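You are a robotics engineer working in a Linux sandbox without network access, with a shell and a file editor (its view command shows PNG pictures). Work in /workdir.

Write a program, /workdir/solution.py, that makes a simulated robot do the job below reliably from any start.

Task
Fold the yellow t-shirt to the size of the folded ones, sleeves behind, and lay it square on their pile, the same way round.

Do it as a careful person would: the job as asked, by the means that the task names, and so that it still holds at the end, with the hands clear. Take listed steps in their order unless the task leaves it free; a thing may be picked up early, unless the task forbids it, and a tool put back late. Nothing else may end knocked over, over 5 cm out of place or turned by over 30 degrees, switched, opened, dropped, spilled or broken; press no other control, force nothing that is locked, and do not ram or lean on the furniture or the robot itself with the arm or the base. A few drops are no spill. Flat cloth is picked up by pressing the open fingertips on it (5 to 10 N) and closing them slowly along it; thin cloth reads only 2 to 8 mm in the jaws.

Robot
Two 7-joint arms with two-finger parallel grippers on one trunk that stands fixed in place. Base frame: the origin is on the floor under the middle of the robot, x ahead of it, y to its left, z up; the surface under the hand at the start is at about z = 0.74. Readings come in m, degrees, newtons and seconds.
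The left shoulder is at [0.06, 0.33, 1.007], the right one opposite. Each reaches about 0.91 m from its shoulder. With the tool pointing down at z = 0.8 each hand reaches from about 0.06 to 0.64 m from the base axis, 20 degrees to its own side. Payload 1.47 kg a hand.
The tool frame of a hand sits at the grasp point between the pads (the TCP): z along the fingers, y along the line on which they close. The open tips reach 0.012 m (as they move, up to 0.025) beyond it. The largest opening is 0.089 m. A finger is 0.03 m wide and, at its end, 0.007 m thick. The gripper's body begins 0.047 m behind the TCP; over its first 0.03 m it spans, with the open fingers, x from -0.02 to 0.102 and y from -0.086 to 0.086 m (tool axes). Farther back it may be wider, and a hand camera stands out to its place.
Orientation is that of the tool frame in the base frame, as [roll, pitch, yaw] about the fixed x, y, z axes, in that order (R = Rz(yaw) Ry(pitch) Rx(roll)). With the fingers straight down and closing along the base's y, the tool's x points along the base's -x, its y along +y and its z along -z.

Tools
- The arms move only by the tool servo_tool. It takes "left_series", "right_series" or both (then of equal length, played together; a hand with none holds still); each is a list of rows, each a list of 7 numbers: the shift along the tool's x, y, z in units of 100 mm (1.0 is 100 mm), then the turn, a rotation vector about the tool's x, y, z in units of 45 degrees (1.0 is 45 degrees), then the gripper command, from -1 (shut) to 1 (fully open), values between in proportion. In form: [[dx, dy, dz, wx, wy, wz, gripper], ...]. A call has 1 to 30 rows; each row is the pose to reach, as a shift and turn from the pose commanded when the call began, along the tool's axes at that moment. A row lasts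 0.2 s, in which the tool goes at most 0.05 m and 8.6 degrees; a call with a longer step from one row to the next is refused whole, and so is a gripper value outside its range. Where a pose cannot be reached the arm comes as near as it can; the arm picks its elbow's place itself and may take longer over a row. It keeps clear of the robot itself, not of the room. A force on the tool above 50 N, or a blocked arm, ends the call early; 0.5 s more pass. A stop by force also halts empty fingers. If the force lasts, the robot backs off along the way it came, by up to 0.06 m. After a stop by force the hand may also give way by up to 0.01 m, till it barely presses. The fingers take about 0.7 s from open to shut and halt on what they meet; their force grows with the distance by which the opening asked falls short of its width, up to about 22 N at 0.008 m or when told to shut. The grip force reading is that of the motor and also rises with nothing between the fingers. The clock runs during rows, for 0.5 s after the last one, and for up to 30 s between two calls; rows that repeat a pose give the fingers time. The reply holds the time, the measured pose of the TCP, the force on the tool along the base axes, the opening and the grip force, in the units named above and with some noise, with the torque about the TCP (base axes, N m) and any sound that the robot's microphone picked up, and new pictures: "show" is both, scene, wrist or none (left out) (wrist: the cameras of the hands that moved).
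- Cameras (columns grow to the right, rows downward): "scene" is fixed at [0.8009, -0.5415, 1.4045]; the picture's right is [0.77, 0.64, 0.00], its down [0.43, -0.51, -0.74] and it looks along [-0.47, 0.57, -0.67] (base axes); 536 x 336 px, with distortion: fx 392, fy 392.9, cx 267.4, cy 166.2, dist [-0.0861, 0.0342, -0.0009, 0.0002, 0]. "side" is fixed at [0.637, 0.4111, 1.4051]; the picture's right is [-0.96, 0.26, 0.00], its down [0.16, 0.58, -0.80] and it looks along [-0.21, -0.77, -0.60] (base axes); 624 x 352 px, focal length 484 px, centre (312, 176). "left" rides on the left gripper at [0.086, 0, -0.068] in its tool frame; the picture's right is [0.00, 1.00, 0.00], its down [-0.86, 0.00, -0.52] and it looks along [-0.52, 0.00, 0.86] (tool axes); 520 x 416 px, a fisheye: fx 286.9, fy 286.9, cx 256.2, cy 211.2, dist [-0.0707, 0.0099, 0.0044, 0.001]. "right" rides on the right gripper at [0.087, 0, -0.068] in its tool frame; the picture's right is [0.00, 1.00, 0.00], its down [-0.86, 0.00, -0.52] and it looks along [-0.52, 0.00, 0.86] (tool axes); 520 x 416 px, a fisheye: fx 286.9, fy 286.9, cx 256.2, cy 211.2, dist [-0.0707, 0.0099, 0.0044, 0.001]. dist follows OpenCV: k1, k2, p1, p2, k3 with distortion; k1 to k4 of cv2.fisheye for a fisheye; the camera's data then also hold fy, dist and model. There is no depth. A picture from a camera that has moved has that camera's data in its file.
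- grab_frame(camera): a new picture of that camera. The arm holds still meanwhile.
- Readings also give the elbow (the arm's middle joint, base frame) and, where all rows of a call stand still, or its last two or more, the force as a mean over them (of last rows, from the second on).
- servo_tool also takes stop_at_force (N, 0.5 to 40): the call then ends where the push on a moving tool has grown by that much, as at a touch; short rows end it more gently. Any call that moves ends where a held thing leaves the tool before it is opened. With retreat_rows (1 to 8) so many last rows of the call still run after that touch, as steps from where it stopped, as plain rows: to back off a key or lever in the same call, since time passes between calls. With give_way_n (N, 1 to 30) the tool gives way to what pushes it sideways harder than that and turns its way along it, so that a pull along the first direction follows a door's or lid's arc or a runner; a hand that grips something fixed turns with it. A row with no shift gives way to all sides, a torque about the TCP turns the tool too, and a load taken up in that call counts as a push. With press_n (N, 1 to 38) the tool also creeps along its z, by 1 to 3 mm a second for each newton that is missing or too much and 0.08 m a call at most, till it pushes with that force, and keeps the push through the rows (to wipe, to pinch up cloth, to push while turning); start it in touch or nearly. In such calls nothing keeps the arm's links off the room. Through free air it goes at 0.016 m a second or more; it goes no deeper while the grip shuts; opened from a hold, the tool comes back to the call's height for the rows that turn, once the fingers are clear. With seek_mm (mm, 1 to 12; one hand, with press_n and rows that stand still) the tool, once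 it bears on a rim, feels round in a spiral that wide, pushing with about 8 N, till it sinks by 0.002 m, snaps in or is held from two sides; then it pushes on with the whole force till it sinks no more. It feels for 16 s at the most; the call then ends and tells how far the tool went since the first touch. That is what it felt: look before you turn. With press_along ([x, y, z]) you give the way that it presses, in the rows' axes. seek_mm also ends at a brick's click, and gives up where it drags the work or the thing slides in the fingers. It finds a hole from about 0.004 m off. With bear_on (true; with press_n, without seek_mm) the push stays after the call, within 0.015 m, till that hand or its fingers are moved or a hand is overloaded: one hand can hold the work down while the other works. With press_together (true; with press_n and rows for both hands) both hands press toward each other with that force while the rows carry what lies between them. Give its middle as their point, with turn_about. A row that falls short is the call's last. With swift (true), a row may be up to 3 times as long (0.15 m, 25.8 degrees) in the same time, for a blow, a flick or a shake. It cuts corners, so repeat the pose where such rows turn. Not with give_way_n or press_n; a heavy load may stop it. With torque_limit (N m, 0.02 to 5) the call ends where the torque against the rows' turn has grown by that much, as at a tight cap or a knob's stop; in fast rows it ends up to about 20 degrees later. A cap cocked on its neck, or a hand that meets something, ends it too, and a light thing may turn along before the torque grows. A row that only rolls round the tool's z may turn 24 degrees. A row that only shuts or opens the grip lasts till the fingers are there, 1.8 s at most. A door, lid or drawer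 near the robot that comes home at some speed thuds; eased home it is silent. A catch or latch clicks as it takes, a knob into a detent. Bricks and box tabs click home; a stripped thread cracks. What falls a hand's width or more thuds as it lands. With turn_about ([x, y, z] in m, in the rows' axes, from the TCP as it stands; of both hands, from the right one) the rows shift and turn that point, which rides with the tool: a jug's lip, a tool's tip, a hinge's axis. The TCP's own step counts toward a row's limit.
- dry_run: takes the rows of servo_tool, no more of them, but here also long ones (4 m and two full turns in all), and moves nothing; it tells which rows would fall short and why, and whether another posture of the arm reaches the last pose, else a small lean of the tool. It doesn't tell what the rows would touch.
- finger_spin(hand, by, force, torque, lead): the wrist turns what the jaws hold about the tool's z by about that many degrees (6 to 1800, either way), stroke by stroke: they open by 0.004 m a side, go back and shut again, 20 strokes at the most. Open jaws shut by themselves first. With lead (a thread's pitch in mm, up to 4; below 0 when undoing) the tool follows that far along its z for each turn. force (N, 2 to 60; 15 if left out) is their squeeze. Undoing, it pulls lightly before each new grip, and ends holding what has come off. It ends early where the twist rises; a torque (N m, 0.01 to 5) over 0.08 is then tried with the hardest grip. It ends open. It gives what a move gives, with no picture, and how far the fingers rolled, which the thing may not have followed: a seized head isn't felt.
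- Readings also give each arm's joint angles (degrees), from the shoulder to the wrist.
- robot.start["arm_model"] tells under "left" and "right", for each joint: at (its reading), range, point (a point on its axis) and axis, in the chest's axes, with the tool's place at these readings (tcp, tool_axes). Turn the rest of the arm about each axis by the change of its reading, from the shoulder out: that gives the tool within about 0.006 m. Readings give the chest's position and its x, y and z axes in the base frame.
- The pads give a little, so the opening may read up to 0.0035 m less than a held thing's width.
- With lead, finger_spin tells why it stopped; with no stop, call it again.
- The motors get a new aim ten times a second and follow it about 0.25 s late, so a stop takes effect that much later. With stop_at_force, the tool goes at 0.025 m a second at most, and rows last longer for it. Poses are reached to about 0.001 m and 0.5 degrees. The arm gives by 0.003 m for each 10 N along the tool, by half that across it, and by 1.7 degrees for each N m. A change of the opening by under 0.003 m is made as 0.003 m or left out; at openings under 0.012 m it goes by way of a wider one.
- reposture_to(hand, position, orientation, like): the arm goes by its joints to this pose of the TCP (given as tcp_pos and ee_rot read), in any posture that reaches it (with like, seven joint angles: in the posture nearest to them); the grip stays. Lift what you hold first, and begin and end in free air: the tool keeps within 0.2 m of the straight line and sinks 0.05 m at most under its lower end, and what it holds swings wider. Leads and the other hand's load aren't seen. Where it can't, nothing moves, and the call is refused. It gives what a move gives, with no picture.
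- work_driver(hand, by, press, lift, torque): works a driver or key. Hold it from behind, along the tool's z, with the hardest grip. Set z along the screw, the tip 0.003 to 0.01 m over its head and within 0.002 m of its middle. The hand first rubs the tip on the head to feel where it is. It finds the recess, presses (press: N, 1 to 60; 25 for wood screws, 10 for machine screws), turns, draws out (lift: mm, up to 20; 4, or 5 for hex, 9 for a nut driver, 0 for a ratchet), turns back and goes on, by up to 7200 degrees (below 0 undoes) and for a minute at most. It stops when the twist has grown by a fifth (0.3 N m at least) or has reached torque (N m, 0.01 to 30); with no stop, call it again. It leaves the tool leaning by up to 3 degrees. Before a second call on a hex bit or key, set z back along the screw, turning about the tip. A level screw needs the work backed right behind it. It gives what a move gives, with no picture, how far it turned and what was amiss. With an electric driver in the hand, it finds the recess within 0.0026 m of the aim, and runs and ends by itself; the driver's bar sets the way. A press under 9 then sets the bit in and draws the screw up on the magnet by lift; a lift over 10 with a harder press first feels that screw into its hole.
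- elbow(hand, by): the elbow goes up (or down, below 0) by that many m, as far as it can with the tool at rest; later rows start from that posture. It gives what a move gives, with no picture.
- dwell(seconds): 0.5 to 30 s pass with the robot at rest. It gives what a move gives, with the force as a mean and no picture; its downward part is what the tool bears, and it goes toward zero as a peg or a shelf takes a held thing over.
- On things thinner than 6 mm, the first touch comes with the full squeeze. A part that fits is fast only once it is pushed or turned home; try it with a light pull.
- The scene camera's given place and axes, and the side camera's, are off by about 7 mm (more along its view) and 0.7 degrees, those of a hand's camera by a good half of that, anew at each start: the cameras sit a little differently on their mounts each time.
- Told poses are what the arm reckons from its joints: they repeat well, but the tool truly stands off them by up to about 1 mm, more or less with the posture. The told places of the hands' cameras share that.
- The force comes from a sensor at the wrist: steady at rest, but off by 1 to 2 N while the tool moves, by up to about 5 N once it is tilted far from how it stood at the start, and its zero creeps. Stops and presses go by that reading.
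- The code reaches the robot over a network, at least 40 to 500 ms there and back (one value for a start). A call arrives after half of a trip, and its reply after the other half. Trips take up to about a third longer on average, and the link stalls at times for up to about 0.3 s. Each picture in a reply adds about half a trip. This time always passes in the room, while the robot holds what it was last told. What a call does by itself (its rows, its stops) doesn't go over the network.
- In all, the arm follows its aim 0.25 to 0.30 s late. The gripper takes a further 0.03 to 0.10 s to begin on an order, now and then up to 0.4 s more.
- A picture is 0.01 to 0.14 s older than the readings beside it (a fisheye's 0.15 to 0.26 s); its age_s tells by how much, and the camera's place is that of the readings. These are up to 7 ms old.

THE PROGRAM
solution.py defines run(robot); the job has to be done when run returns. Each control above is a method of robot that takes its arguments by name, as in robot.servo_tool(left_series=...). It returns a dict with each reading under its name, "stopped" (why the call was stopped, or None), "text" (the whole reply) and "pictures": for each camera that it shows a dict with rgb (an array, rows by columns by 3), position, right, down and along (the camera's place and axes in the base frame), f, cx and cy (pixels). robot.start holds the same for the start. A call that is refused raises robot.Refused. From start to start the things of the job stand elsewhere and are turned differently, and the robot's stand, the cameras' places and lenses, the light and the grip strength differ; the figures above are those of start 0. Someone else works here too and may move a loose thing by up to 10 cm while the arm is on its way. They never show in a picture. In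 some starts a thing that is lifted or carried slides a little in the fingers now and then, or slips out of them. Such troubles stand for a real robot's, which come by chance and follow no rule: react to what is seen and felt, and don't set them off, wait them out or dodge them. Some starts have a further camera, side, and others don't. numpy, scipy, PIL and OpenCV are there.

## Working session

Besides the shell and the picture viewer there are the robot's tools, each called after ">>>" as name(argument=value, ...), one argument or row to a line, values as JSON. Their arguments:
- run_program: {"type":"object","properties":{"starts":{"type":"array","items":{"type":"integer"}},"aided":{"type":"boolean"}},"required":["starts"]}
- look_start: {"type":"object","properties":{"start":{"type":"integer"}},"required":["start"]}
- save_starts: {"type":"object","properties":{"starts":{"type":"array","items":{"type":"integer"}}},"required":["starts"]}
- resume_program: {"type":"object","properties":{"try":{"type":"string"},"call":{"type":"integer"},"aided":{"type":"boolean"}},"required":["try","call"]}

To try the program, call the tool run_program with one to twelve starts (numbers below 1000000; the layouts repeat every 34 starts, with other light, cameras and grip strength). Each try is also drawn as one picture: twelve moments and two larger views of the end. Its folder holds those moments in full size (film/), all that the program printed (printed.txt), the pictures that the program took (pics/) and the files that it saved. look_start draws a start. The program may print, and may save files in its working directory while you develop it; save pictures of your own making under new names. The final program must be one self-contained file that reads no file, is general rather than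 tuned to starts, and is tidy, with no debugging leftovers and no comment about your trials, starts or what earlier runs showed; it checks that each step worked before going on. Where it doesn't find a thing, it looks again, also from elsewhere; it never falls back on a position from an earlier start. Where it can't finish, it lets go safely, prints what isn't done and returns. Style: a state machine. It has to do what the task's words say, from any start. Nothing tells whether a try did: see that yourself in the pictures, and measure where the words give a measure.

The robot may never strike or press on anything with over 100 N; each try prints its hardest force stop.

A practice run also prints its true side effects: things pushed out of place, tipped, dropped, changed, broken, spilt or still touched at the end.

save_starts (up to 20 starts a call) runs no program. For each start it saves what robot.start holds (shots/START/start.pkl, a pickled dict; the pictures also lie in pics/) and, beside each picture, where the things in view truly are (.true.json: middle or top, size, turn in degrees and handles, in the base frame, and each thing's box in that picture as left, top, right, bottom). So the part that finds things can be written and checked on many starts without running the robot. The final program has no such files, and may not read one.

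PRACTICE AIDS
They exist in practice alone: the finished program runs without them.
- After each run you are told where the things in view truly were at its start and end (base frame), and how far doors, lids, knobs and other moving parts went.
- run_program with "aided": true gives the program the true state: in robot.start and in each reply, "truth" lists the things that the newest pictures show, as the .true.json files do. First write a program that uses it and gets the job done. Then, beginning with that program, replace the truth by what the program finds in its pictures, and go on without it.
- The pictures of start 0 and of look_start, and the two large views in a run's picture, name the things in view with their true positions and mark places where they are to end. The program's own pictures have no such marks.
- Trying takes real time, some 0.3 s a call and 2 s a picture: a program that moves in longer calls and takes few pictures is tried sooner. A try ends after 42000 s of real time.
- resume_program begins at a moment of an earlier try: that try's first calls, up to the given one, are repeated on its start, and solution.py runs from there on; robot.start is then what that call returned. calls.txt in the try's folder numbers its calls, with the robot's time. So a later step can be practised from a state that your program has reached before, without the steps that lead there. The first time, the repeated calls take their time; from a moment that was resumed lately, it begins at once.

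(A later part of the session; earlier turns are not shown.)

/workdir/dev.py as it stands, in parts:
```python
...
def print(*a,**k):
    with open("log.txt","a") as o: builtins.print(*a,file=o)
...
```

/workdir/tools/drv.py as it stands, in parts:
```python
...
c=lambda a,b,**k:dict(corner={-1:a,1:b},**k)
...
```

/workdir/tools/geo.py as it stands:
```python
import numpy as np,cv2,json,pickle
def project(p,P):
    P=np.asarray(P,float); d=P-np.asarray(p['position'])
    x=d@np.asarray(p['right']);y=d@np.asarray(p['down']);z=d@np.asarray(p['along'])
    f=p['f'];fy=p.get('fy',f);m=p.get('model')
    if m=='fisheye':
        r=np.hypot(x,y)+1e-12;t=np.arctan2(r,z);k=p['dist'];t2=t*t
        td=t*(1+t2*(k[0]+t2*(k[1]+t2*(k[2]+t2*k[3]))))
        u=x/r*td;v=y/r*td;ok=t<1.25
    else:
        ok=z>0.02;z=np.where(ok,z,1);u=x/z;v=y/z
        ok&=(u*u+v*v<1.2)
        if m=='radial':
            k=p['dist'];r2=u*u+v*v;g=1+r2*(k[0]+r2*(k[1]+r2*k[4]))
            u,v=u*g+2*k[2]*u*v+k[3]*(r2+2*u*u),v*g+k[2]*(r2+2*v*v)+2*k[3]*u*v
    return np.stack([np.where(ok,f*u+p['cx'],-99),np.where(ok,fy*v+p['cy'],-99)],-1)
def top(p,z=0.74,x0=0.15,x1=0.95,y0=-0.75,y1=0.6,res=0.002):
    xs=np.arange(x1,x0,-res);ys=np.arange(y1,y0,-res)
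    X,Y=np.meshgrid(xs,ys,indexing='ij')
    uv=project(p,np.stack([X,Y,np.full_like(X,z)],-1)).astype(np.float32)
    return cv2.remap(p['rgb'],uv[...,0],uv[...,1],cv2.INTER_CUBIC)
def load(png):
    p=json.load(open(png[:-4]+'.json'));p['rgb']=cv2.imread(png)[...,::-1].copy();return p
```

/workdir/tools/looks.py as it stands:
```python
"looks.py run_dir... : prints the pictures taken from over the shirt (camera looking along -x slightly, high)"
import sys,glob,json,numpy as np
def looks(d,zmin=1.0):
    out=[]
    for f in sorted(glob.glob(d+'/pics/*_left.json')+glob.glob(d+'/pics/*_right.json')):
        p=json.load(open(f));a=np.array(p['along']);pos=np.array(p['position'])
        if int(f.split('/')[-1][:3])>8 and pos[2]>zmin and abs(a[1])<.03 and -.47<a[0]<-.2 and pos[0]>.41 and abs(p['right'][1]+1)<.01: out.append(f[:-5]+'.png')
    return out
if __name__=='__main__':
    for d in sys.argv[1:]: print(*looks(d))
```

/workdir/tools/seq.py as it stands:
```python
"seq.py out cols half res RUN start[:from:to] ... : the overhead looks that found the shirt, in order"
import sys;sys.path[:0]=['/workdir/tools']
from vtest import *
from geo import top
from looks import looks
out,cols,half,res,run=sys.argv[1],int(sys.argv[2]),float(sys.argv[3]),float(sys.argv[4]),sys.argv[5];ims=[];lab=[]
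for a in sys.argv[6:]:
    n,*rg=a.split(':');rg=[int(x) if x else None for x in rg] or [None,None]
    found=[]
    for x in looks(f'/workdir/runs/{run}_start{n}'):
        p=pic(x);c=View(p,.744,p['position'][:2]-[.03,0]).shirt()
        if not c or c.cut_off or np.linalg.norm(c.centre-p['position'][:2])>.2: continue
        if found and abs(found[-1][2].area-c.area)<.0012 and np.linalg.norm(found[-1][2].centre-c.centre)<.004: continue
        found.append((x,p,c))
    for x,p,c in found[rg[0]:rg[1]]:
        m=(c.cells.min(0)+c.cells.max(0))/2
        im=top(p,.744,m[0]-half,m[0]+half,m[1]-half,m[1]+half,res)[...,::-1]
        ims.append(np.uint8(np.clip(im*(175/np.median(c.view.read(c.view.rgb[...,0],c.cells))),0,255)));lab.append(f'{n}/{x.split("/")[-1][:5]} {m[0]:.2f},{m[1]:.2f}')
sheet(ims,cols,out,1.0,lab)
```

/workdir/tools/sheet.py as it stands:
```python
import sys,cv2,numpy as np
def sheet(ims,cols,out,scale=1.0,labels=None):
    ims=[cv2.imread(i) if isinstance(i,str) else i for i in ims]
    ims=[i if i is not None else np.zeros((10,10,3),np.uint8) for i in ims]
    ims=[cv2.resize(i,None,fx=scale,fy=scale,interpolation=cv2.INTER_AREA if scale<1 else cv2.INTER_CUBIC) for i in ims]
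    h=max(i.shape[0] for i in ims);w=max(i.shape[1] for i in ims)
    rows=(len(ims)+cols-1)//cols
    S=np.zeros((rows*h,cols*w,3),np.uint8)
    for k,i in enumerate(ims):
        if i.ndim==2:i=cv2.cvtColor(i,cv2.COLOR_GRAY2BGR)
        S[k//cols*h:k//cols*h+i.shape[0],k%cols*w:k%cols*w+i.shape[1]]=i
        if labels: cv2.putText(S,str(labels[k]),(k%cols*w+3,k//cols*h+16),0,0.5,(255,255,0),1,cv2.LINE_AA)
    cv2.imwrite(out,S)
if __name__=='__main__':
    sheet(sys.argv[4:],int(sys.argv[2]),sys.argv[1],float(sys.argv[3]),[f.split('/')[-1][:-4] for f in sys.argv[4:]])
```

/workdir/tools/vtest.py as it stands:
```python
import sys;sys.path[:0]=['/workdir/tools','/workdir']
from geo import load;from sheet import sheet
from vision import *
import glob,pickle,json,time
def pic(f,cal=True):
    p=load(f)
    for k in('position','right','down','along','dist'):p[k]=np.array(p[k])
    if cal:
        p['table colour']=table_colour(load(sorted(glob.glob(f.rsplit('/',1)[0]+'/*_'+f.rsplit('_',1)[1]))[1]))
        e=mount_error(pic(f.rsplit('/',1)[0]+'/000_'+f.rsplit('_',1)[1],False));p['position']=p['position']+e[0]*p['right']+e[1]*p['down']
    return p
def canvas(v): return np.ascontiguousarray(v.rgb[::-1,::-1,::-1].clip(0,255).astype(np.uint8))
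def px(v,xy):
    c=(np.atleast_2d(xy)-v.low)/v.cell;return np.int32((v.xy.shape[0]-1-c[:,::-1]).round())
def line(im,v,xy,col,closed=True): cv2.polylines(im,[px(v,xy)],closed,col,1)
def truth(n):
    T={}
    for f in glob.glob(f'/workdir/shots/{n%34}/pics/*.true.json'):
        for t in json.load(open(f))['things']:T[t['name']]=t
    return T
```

View /workdir/v/a.png

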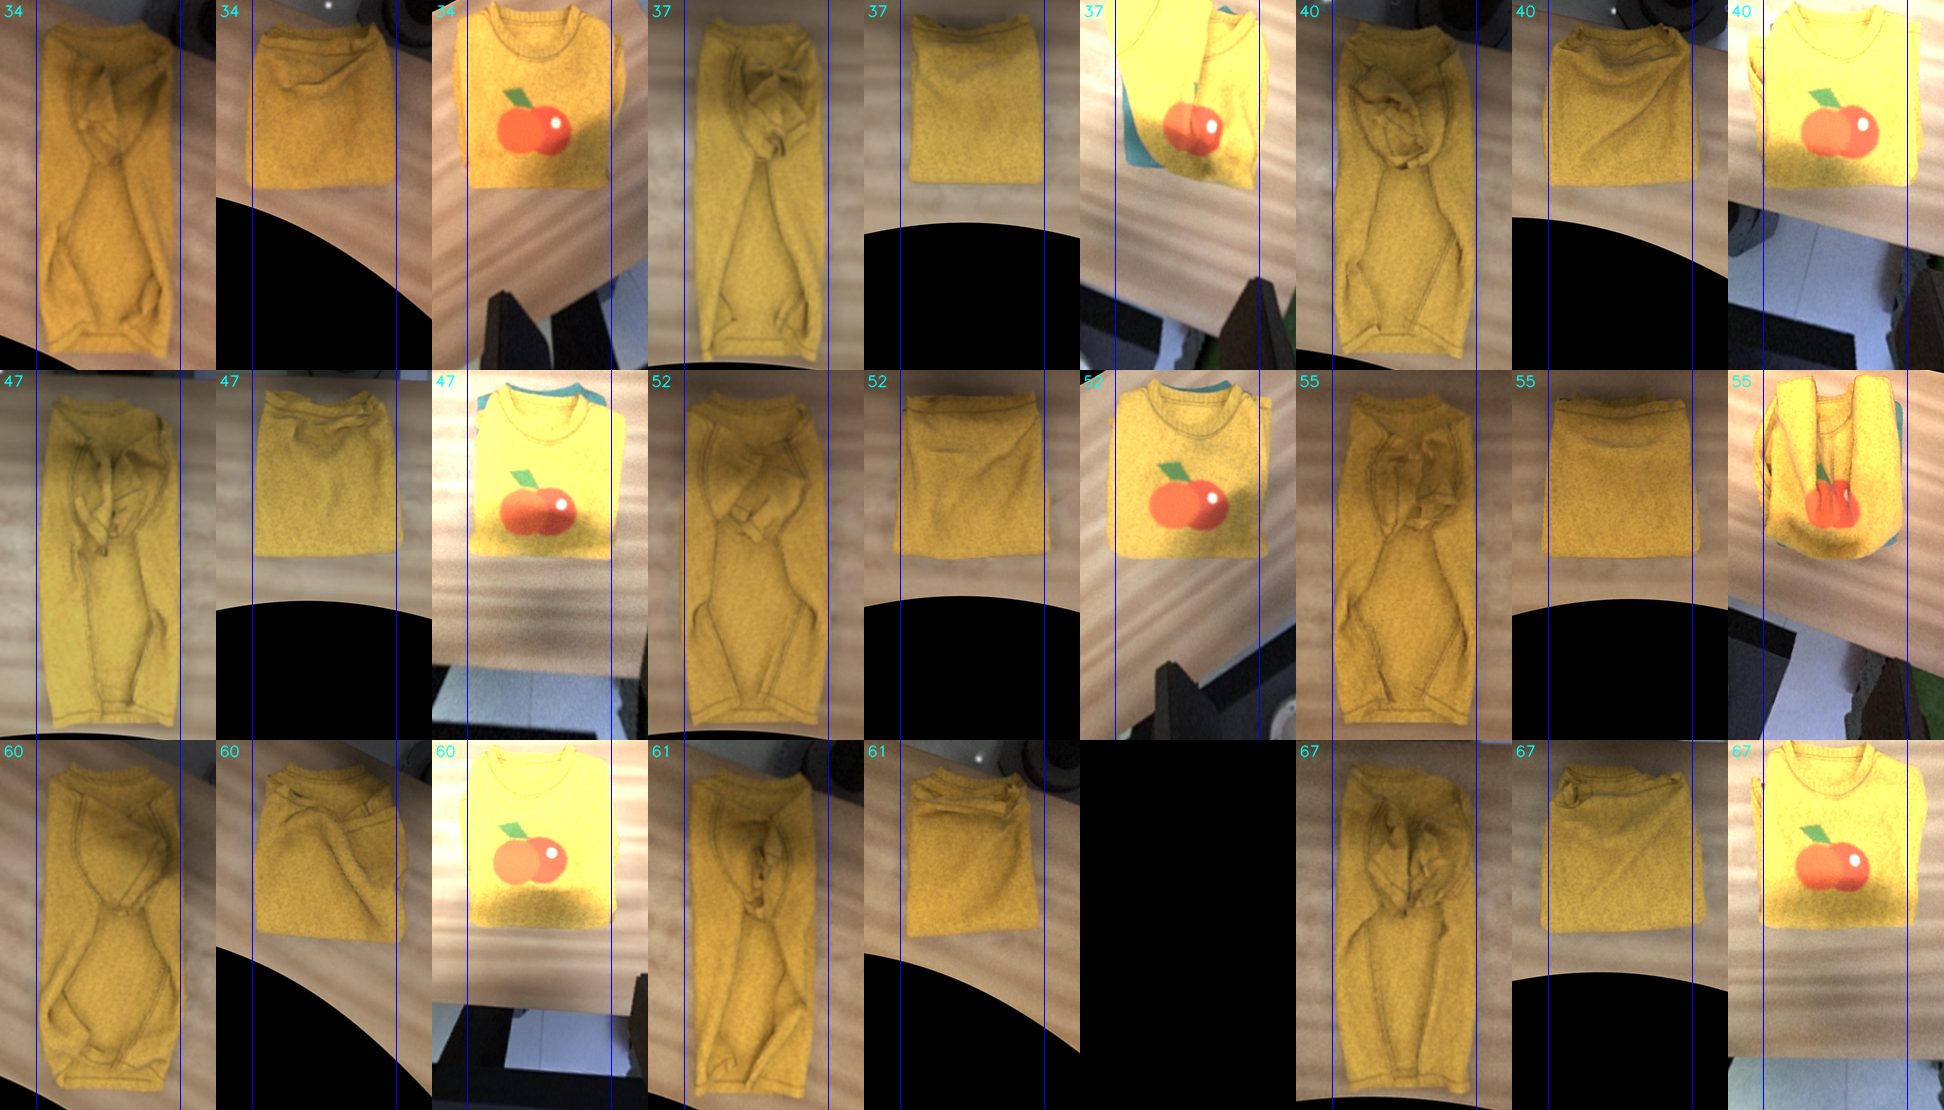

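```bash
cd /workdir && cat tools/crop.py; for s in 34 40 47 52 60 67 100; do echo $s $(ls runs/015_start$s/pics/*_{scene,side}.png 2>/dev/null | sed 's/.*\///;s/.png//' | tail -14); done; sed -n 168,190p runs/015_start34/log.txt | cut -c1-200
```

```text
"crop.py out cols size zoom files... : crops round the yellow in fixed-camera pictures"
import sys;sys.path[:0]=['/workdir/tools']
import cv2,numpy as np
from sheet import sheet
out,cols,size,zoom=sys.argv[1],int(sys.argv[2]),int(sys.argv[3]),float(sys.argv[4]);ims=[];lab=[]
for f in sys.argv[5:]:
    im=cv2.imread(f);b,g,r=np.moveaxis(cv2.GaussianBlur(im,(0,0),1.5).astype(float)+3,2,0)
    m=((b/g<.45)&(r/g<1.7)&(r>g)&(g>25)).astype(np.uint8);n,l,s,c=cv2.connectedComponentsWithStats(m)
    c=c[1+np.argmax(s[1:,4])] if n>1 else np.array(im.shape[1::-1])/2
    x=int(np.clip(c[0]-size/2,0,im.shape[1]-size));y=int(np.clip(c[1]-size/2,0,im.shape[0]-size))
    im=im[y:y+size,x:x+size];ims.append(np.uint8(255*np.clip(im/np.percentile(im,97),0,1)**.8));lab.append(f.split('runs/')[-1].replace('_start','.').replace('/pics','')[:-4])
sheet(ims,cols,out,zoom,lab)
34 000_scene 000_side 019_scene 034_scene 065_scene 079_scene 148_scene 149_scene
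40 000_scene 000_side 020_scene 036_scene 051_scene 128_scene 129_scene
47 000_scene 000_side 020_scene 037_scene 052_scene 123_scene 124_scene 175_scene
52 000_scene 000_side 020_scene 035_scene 052_scene 065_scene 131_scene 132_scene 135_scene 160_scene 174_scene 186_scene
60 000_scene 000_side 020_scene 035_scene 070_scene 161_scene 162_scene 211_scene 224_scene
67 000_scene 000_side 019_scene 034_scene 056_scene 071_scene 084_scene 148_scene 149_scene 152_scene
100 000_scene 000_side 019_scene 033_scene 047_scene 118_scene 119_scene 121_scene 123_scene 125_scene 127_scene 129_scene
STATE carry
#108 [309.8|5515] l(0.611,0.354,1.135) w88.7 F(-0.3,-1.0,0.2) j(-58,63,5) r(0.271,-0.501,1.129) w88.7 F(0.1,0.1,0.1) j(-28,-7,5)
#109 [312.8|5521] l(0.270,0.500,1.130) w88.7 F(-0.4,-0.6,0.1) j(-38,-1,1) r(0.271,-0.501,1.129) w88.7 F(0.3,-0.1,0.0) j(-28,-7,5)
#110 [315.0|5528] l(0.612,0.174,1.135) w88.7 F(-0.1,-0.9,0.0) j(-13,37,23)
pile [0.6802 0.2611] 31.2 [0.2241 0.185 ] 0.807
#111 [317.5|5537] l(0.271,0.501,1.131) w88.7 F(-0.1,-0.6,0.2) j(-39,0,-0) r(0.406,-0.214,1.016) w88.7 F(0.6,-0.3,0.0) j(-7,23,10)
packet [0.217 0.195] [ 0.215 -0.096] [0.432 0.1  ]
carry lr 0.072 True 25
pinch {'left': ([0.521, -0.117], -158, 292, 10, 6), 'right': ([0.583, -0.254], -158, -248, 10, 6)}
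#113 [322.1|5551] l(0.545,-0.102,0.868) w47.9 F(-0.4,-0.7,-0.4) j(-103,123,123) r(0.609,-0.247,0.868) w47.9 F(0.1,0.5,-0.1) j(-13,23,76)
#114 [327.8|5616] l(0.544,-0.104,0.782) w47.9 F(-0.2,-0.5,0.5) j(-106,129,119) r(0.609,-0.248,0.782) w47.9 F(0.3,0.6,0.0) j(-12,22,78)
#115 [329.1|5666] l(0.544,-0.103,0.769) w48.3 F(-0.6,-1.2,2.8) j(-106,129,119) r(0.610,-0.247,0.769) w48.3 F(0.5,0.3,1.6) j(-12,21,78)
#116 [331.9|5798] l(0.525,-0.111,0.772) w5.4 F(2.2,-0.9,7.4) j(-103,130,120) r(0.591,-0.256,0.770) w6.5 F(2.3,2.1,9.1) j(-14,22,76)
#117 [339.4|6095] l(0.693,0.361,1.051) w4.4 F(0.4,-1.6,-0.2) j(-122,109,98) r(0.764,0.217,1.040) w4.8 F(0.9,4.7,-2.8) j(30,19,84)
note start u 0.072 hemL [0.013, 0.034] hemR [0.012, 0.037] neck [0.048, 0.023]
#118 [343.6|6273] l(0.548,0.275,0.857) w4.4 F(0.3,-0.9,0.4) j(-92,106,96) r(0.630,0.139,0.857) w4.8 F(0.8,1.8,-1.2) j(31,10,92)
#119 [346.4|6356] l(0.509,0.251,0.967) w39.1 F(0.2,-0.9,0.1) j(-51,62,104) r(0.593,0.116,0.968) w39.4 F(0.8,1.1,-0.8) j(30,10,93)
STATE check
#120 [349.2|6365] l(0.611,0.261,1.064) w88.7 F(-0.2,-0.9,0.2) j(-50,62,16) r(0.273,-0.501,1.131) w88.7 F(0.5,0.2,-0.1) j(1,-23,20)
#121 [352.2|6372] l(0.269,0.500,1.130) w88.7 F(-0.1,-1.0,0.1) j(-38,-1,0) r(0.273,-0.501,1.131) w88.7 F(0.3,-0.1,-0.2) j(1,-23,20)
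result [-0.006 -0.017] [0.005 0.017] (3.5, array([0.237, 0.219]))
```

```bash
cd /workdir && python3 tools/crop.py v/a.png 4 150 2.6 runs/015_start34/pics/{148,149}_scene.png runs/015_start40/pics/{128,129}_scene.png runs/015_start47/pics/{123,124}_scene.png runs/015_start52/pics/{131,132}_scene.png runs/015_start67/pics/{148,149}_scene.png runs/015_start100/pics/{118,119}_scene.png; sed -n '/STATE carry/,$p' runs/015_start100/log.txt | cut -c1-220 | head -60
```

```text
STATE carry
#81 [216.9|3980] l(0.522,0.598,1.136) w88.7 F(0.1,0.6,-0.1) j(118,-149,-32) r(0.269,-0.501,1.128) w88.7 F(-0.1,0.4,-0.1) j(109,-161,-16)
#82 [222.1|3992] l(0.271,0.500,1.131) w88.7 F(0.5,0.2,-0.1) j(-38,-1,1) r(0.269,-0.501,1.128) w88.7 F(-0.2,0.3,-0.2) j(109,-161,-16)
#83 [227.0|4003] l(0.270,0.500,1.131) w88.7 F(0.6,0.4,-0.3) j(-38,-1,1) r(0.270,-0.500,1.131) w88.7 F(-0.1,0.3,-0.2) j(-38,-1,1)
#84 [228.9|4008] l(0.520,0.420,1.134) w88.7 F(0.2,0.5,-0.4) j(-22,9,-14)
pile [0.5904 0.5108] 29.2 [0.2271 0.1878] 0.8023
#85 [231.2|4015] l(0.346,0.079,1.020) w88.7 F(0.2,0.7,0.0) j(-7,43,25)
packet [0.222 0.186] [ 0.211 -0.092] [0.434 0.094]
carry lr -0.051 True 25
pinch {'left': ([0.489, 0.148], -180, 270, 10, 6), 'right': ([0.491, 0.012], -180, -270, 10, 6)}
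#87 [234.5|4025] l(0.515,0.151,0.868) w48.0 F(0.4,0.2,-0.6) j(-30,50,111) r(0.516,0.010,0.869) w48.0 F(-0.3,-0.3,-0.6) j(-9,50,135)
#88 [239.2|4062] l(0.515,0.152,0.782) w48.0 F(0.2,0.4,-0.4) j(-24,43,116) r(0.517,0.008,0.783) w48.0 F(-0.4,0.1,0.1) j(-6,44,136)
#89 [240.4|4104] l(0.516,0.152,0.770) w48.5 F(-0.2,1.1,5.3) j(-23,42,116) r(0.518,0.009,0.769) w48.5 F(-0.8,-0.5,3.3) j(-4,42,137)
#90 [242.9|4232] l(0.496,0.151,0.773) w7.5 F(2.9,0.2,9.5) j(-25,43,116) r(0.499,0.010,0.773) w7.5 F(2.4,-0.2,9.8) j(-5,43,138)
#91 [249.3|4527] l(0.500,0.546,1.051) w6.5 F(0.4,-0.4,-0.3) j(-54,22,74) r(0.566,0.410,1.042) w6.5 F(-2.0,1.1,1.0) j(47,17,153)
note start u -0.05 hemL [0.001, 0.035] hemR [0.01, 0.056] neck [0.016, 0.03]
#92 [252.9|4703] l(0.475,0.531,0.884) w6.5 F(0.2,0.0,0.0) j(-50,24,62) r(0.539,0.396,0.874) w6.5 F(-2.0,0.7,1.1) j(62,-20,156)
note D rows 6 t 3.60 True u -0.081 hemL [0.11, 0.003] hemR [0.12, 0.004] neck [0.16, 0.006]
#93 [256.1|4838] l(0.501,0.546,1.050) w6.5 F(-0.3,0.4,-0.4) j(-53,21,74) r(0.563,0.411,1.043) w6.5 F(-1.4,0.3,0.8) j(54,0,140)
#94 [259.6|4976] l(0.474,0.532,0.884) w6.5 F(0.2,0.0,0.0) j(-48,23,62) r(0.537,0.396,0.878) w6.5 F(-2.1,0.6,0.7) j(62,-17,144)
note D2 rows 10 t 3.50 True u -0.082 hemL [0.1, 0.004] hemR [0.095, 0.007] neck [0.15, 0.002]
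#95 [262.0|5079] l(0.501,0.546,1.051) w6.5 F(0.0,-0.2,-0.4) j(-54,23,74) r(0.565,0.410,1.042) w6.5 F(-2.0,0.6,0.9) j(55,-2,133)
#96 [267.2|5292] l(0.475,0.532,0.884) w6.5 F(0.0,0.0,0.0) j(-49,24,63) r(0.538,0.397,0.875) w6.0 F(-1.7,0.3,1.3) j(63,-16,137)
note D3 rows 14 t 5.20 True u -0.081 hemL [0.11, 0.007] hemR [0.112, 0.003] neck [0.153, 0.002]
#97 [270.4|5426] l(0.501,0.547,1.050) w6.5 F(0.0,-0.3,-0.4) j(-56,23,73) r(0.565,0.409,1.043) w6.0 F(-2.1,0.9,0.7) j(56,-3,128)
#98 [274.5|5593] l(0.474,0.531,0.884) w6.5 F(-0.1,0.1,-0.1) j(-50,24,63) r(0.539,0.396,0.876) w5.3 F(-1.6,0.2,1.1) j(62,-14,136)
note W2 rows 10 t 4.10 True u -0.081 hemL [0.088, 0.008] hemR [0.099, 0.006] neck [0.132, 0.01]
#99 [276.9|5698] l(0.500,0.546,1.051) w6.5 F(0.0,0.4,-0.3) j(-56,24,73) r(0.563,0.410,1.043) w5.3 F(-1.7,0.5,0.8) j(55,-2,134)
#100 [280.8|5858] l(0.485,0.536,0.888) w6.5 F(-0.3,0.6,-0.2) j(-51,25,62) r(0.547,0.401,0.881) w5.3 F(-1.6,0.2,1.2) j(61,-16,139)
note Q2 rows 9 t 3.90 True u -0.07 hemL [0.097, 0.005] hemR [0.094, 0.003] neck [0.126, 0.002]
#101 [283.2|5949] l(0.500,0.546,1.051) w6.5 F(-0.1,0.6,-0.4) j(-56,24,73) r(0.564,0.410,1.041) w5.3 F(-1.7,0.3,0.9) j(56,-4,130)
#102 [285.9|6051] l(0.482,0.537,0.889) w6.5 F(-0.6,0.5,0.2) j(-51,25,63) r(0.545,0.404,0.899) w4.7 F(-2.5,0.7,3.8) j(61,-13,134)
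note S1 rows 7 t 2.70 False u -0.071 hemL [0.034, 0.016] hemR [0.036, 0.005] neck [0.083, 0.002]
#103 [289.0|6175] l(0.500,0.546,1.051) w6.5 F(0.1,0.0,-0.4) j(-56,24,73) r(0.567,0.409,1.023) w4.7 F(-1.9,0.6,1.0) j(56,-3,132)
TROUBLE carry: a hand did not arrive
STATE recover
#104 [291.3|6272] l(0.511,0.547,0.863) w6.0 F(0.3,0.3,0.1) j(-53,29,100) r(0.567,0.409,1.023) w0.0 F(-1.6,-0.1,1.2) j(56,-4,133) stopped in row 5 (right hand): the held thing left the tool; the commanded pose is now the 
#105 [293.0|6325] l(0.511,0.548,0.964) w40.0 F(0.3,0.3,-0.3) j(-53,29,96)
#106 [294.4|6336] r(0.568,0.408,1.073) w40.0 F(-1.2,0.2,1.0) j(55,0,129)
#107 [297.3|6343] l(0.270,0.500,1.130) w40.0 F(0.7,0.4,-0.5) j(-37,-1,1) r(0.567,0.409,1.073) w40.0 F(-1.4,0.1,1.1) j(55,0,129)
#108 [301.3|6353] l(0.270,0.500,1.130) w40.0 F(0.3,0.5,-0.2) j(-37,-1,1) r(0.270,-0.500,1.130) w40.0 F(-0.1,0.3,0.0) j(-38,-1,1)
STATE carry
#109 [303.1|6360] l(0.521,0.601,1.135) w88.7 F(0.5,0.7,-0.3) j(-27,-6,-34)
#110 [304.9|6365] l(0.521,0.420,1.135) w88.7 F(0.0,0.5,0.1) j(-17,4,-13)
#111 [307.0|6372] l(0.444,0.321,1.196) w88.7 F(-0.2,0.9,-0.1) j(-16,12,-6) r(0.445,-0.320,1.195) w88.7 F(-0.5,0.5,0.4) j(-20,14,-8)
#112 [308.9|6378] l(0.445,0.149,1.196) w88.7 F(0.0,0.8,-0.1) j(-14,31,16) r(0.445,-0.150,1.196) w88.7 F(-0.4,0.5,0.4) j(-19,34,14)
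#113 [311.2|6385] l(0.445,0.321,1.195) w88.7 F(-0.1,0.7,0.0) j(-17,12,-6) r(0.444,-0.321,1.196) w88.7 F(-0.4,0.6,0.3) j(-20,14,-8)
#114 [313.1|6391] l(0.444,0.149,1.196) w88.7 F(-0.3,0.8,-0.2) j(-14,32,16) r(0.444,-0.149,1.195) w88.7 F(-0.5,0.5,0.3) j(-20,35,14)
#115 [315.4|6399] l(0.444,0.321,1.196) w88.7 F(-0.2,0.7,-0.2) j(-17,12,-6) r(0.445,-0.321,1.195) w88.7 F(-0.3,0.6,0.3) j(-20,14,-7)
#116 [317.4|6405] l(0.445,0.149,1.195) w88.7 F(0.0,0.8,-0.2) j(-15,32,16) r(0.444,-0.148,1.196) w88.7 F(-0.3,0.5,0.3) j(-20,35,14)
#117 [320.6|6412] l(0.271,0.499,1.131) w88.7 F(0.5,0.5,-0.1) j(-38,-1,1) r(0.444,-0.149,1.196) w88.7 F(-0.3,0.6,0.5) j(-20,35,14)
#118 [322.5|6416] l(0.271,0.499,1.130) w88.7 F(0.5,0.5,-0.2) j(-38,-1,1) r(0.269,-0.500,1.130) w88.7 F(-0.1,0.0,-0.2) j(-37,-1,1)
The shirt is not folded on the pile: the pile is not in view.
```

View /workdir/v/a.png

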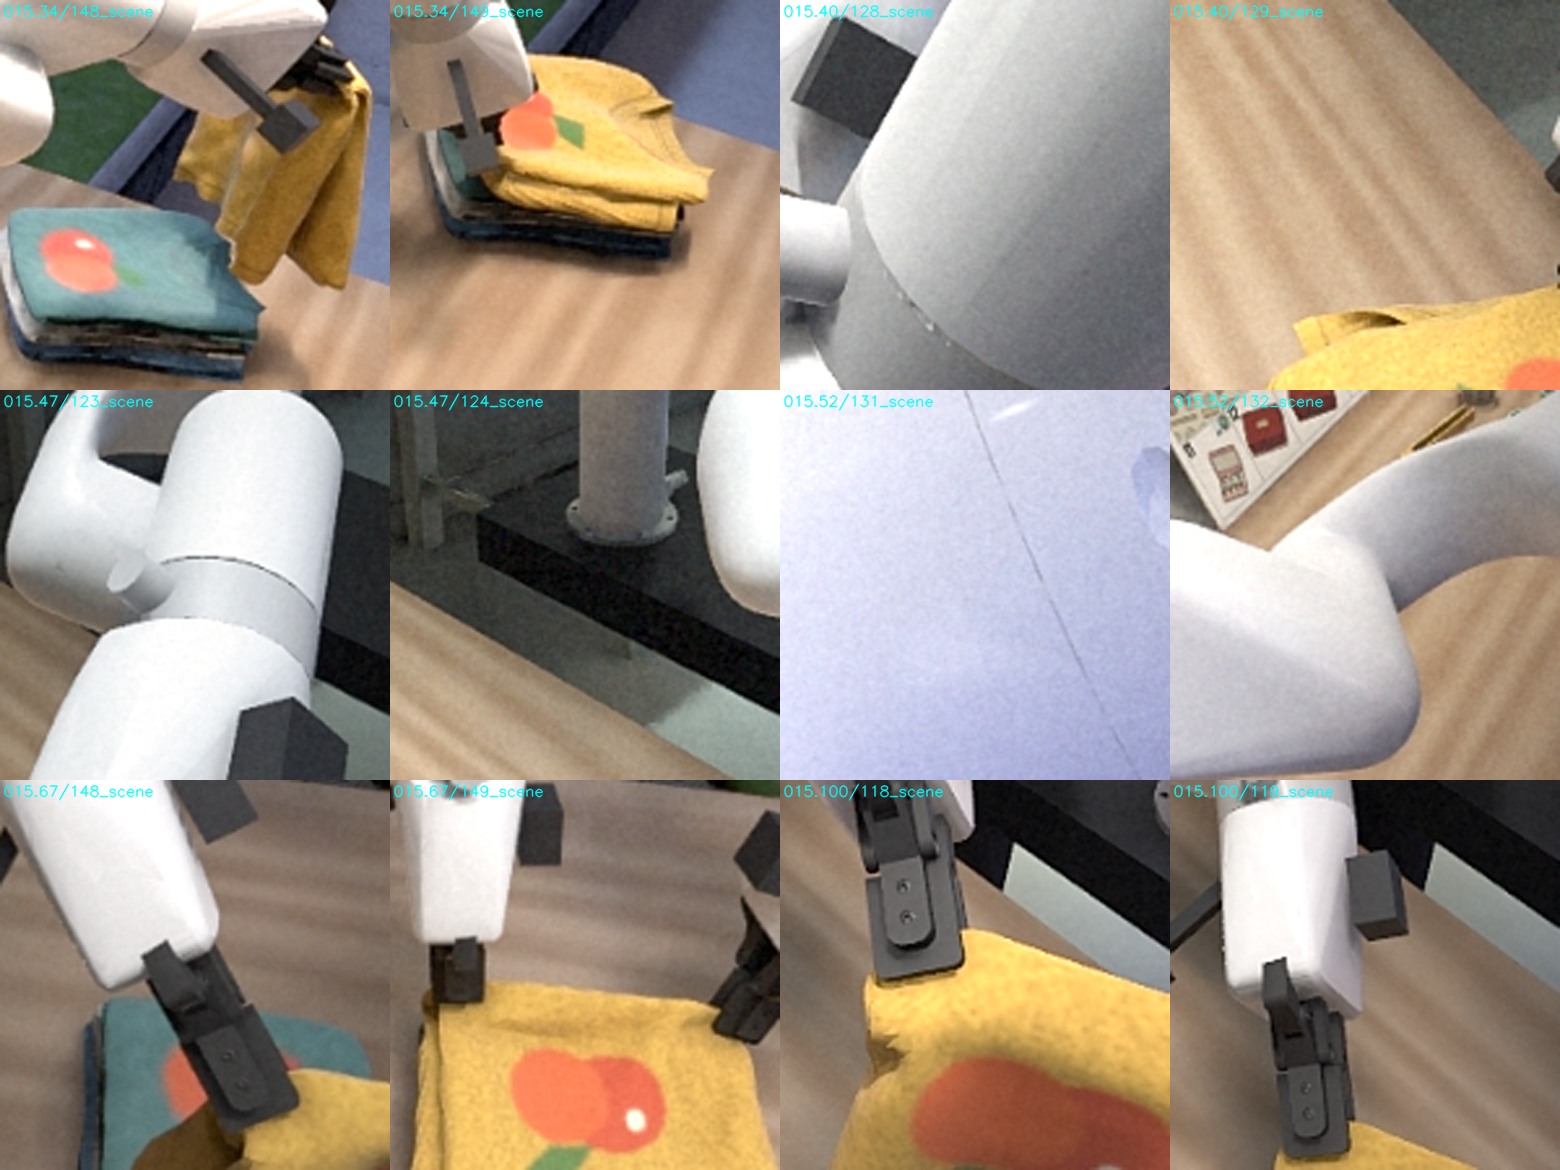

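```bash
cd /workdir && for s in 34 40 67 47; do python3 - <<E
import json
T=[json.loads(l) for l in open('runs/015_start$s/truth.jsonl')]
Y=[t for t in T if t['name'].startswith('yellow')];Z=[t for t in T if not t['name'].startswith('yellow')]
if $s==34: print(Y[-1]);print(Z[0]);print(Z[-1])
print($s,[(t['call'],t.get('size'),t.get('turn')) for t in Y if t['call']>100][-7:][:7])
E
done
```

```text
{'call': 120, 'clock': 349.2, 'cams': ['right', 'left'], 'name': 'yellow t-shirt', 'centre': [0.667, 0.253, 0.815], 'corners': [[0.684, 0.395, 0.798], [0.541, 0.281, 0.827], [0.632, 0.127, 0.819], [0.812, 0.221, 0.816]], 'top_z': 0.843, 'own_corners': [[0.69, 0.393, 0.808], [0.791, 0.22, 0.807], [0.692, 0.236, 0.807], [0.722, 0.268, 0.821]], 'lies_open': 0.33, 'neck': [0.774, 0.312, 0.804]}
{'call': 5, 'clock': 15.1, 'cams': ['right', 'left'], 'name': 'folded teal t-shirt', 'centre': [0.679, 0.262, 0.792], 'size': [0.189, 0.229, 0.021], 'yaw': -59.0, 'tilt': 0, 'foot_top_z': [0.782, 0.802]}
{'call': 120, 'clock': 349.2, 'cams': ['right', 'left'], 'name': 'folded teal t-shirt', 'centre': [0.679, 0.262, 0.792], 'size': [0.189, 0.229, 0.021], 'yaw': -59.0, 'tilt': 0, 'foot_top_z': [0.782, 0.802]}
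34 [(111, None, None), (113, None, None), (115, None, None), (116, None, None), (117, None, None), (118, None, None), (120, None, None)]
40 [(101, None, None), (103, None, None)]
67 [(115, None, None), (117, None, None), (118, None, None), (119, None, None), (120, None, None), (122, None, None), (123, None, None)]
47 [(129, None, None), (130, None, None), (135, None, None), (137, None, None), (139, None, None), (140, None, None), (142, None, None)]
```

```bash
cd /workdir && cat > tools/topz.py <<'E'
"topz.py RUN start...: the true top of the shirt at each strip/packet/result line"
import sys,json,re,numpy as np
for n in sys.argv[2:]:
    d=f'/workdir/runs/{sys.argv[1]}_start{n}';T=[json.loads(l) for l in open(d+'/truth.jsonl')];Y=[t for t in T if t['name'].startswith('yellow')];k=0;o=[]
    for l in open(d+'/log.txt'):
        if l[0]=='#':k=int(re.match(r'#(\d+)',l)[1])
        if l.startswith(('strip','packet','result')):
            t=[t for t in Y if t['call']<=k][-1];base=.802 if l[0]=='r' else .74;c=np.array(t['corners'])
            o.append(f"{l[0]}{1000*(t['top_z']-base):.0f}"+(f" mid{1000*(t['centre'][2]-base):.0f} open{t['lies_open']} "+' '.join(f'{1000*np.linalg.norm((c[i]-c[i-1])[:2]):.0f}' for i in range(4)) if l[0]!='s' else ''))
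    print(n,' | '.join(o))
E
python3 tools/topz.py 015 34 37 40 47 52 55 60 61 67 100; python3 tools/topz.py 011 0 6 14 17 18 26 27 33
```

```text
34 s35 | s35 | s39 | s39 | s39 | p45 mid15 open0.27 180 205 138 201 | r41 mid13 open0.33 216 183 179 203
37 s28 | s28 | s40 | s40 | s47 | p45 mid16 open0.23 168 209 147 203 | r49 mid16 open0.28 213 118 224 190
40 s31 | s31 | s39 | s39 | s43 | p45 mid15 open0.27 188 199 123 215 | r35 mid13 open0.32 196 184 189 221
47 s24 | s30 | s37 | s37 | s35 | p42 mid14 open0.26 185 205 141 213 | r41 mid15 open0.28 171 180 184 209
52 s26 | s29 | s33 | s33 | s33 | p41 mid13 open0.27 199 206 154 198 | r36 mid14 open0.3 193 193 191 204
55 s34 | s36 | s35 | s35 | s42 | p41 mid14 open0.27 186 201 153 199 | r61 mid20 open0.25 183 170 195 133
60 s20 | s31 | s32 | s33 | s34 | s32 | s66 | p66 mid15 open0.28 184 206 159 208 | r36 mid14 open0.32 216 185 219 175
61 s41 | s41 | s41 | s41 | s47 | p51 mid17 open0.24 162 207 145 206
67 s31 | s31 | s30 | s30 | s36 | p49 mid15 open0.27 195 189 147 212 | r39 mid14 open0.32 196 194 192 212
100 s29 | s29 | s38 | s38 | s48 | p39 mid14 open0.27 174 207 155 202
0 s25 | s32 | s41 | s40 | p50 mid16 open0.25 169 209 123 216 | r50 mid18 open0.28 221 183 156 184
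6 s27 | s28 | s39 | s50 | p45 mid15 open0.25 162 189 155 203 | r36 mid13 open0.29 194 163 217 181
14 s31 | s38 | s44 | p46 mid16 open0.24 206 124 214 158 | r40 mid15 open0.25 201 145 209 152
17 s25 | s34 | s34 | s40 | p42 mid15 open0.24 162 181 171 195 | r34 mid12 open0.26 181 198 147 212
18 s33 | s45 | s39 | p41 mid15 open0.25 182 201 161 192 | r46 mid16 open0.31 200 196 165 175
26 s29 | s26 | s31 | s37 | s38 | p46 mid15 open0.27 173 198 124 226 | r31 mid6 open0.34 191 172 186 236
27 s41 | s34 | s41 | s42 | p50 mid15 open0.28 173 193 180 207 | r34 mid13 open0.28 192 205 168 198
33 s32 | s38 | s42 | p47 mid17 open0.24 153 206 142 196 | r49 mid20 open0.25 188 184 149 192
```

```bash
cd /workdir && python3 tools/seq.py v/a.png 8 0.3 0.0027 015 64 61:0:8; grep -E "^(STATE|lay|pinch|edge|TROUBLE|pile)" runs/015_start64/log.txt | cut -c1-150 | head -24;  grep -E "dry" runs/015_start64/log.txt | cut -c1-260 | head -8
```

```text
STATE survey
pile [0.5167 0.1094] -22.8 [0.228  0.1888] 0.7935
edge 0.31999999999999995
STATE assess
STATE spread
lay corners [ 0.365 -0.25 ] 0.0 0.42 {'left': 90, 'right': -270}
pinch {'left': ([0.643, -0.188], 21, 111, -16, 2), 'right': ([0.728, -0.393], -149, -239, 0, 0)}
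STATE assess
STATE lay_by_hem
STATE turn
TROUBLE turn: the arms cannot take the shirt up by these corners
STATE spread
lay corners [ 0.365 -0.26 ] 0.0 0.47 {'left': 90, 'right': -270}
pinch {'left': ([0.352, -0.113], 11, 101, 0, 0), 'right': ([0.666, -0.163], -51, -141, 0, 0)}
STATE assess
STATE lay_by_hem
TROUBLE lay_by_hem: the arms cannot take the shirt up by these corners
STATE spread
lay corners [ 0.365 -0.28 ] 0.0 0.47 {'left': 90, 'right': -270}
pinch {'left': ([0.336, -0.086], 15, 105, 0, 0), 'right': ([0.585, -0.395], -115, -205, 0, 0)}
STATE assess
STATE spread
lay corners [ 0.365 -0.26 ] 0.0 0.47 {'left': 90, 'right': -270}
pinch {'left': ([0.354, -0.092], 5, 95, 0, 0), 'right': ([0.54, -0.352], -70, -160, 0, 0)}
```

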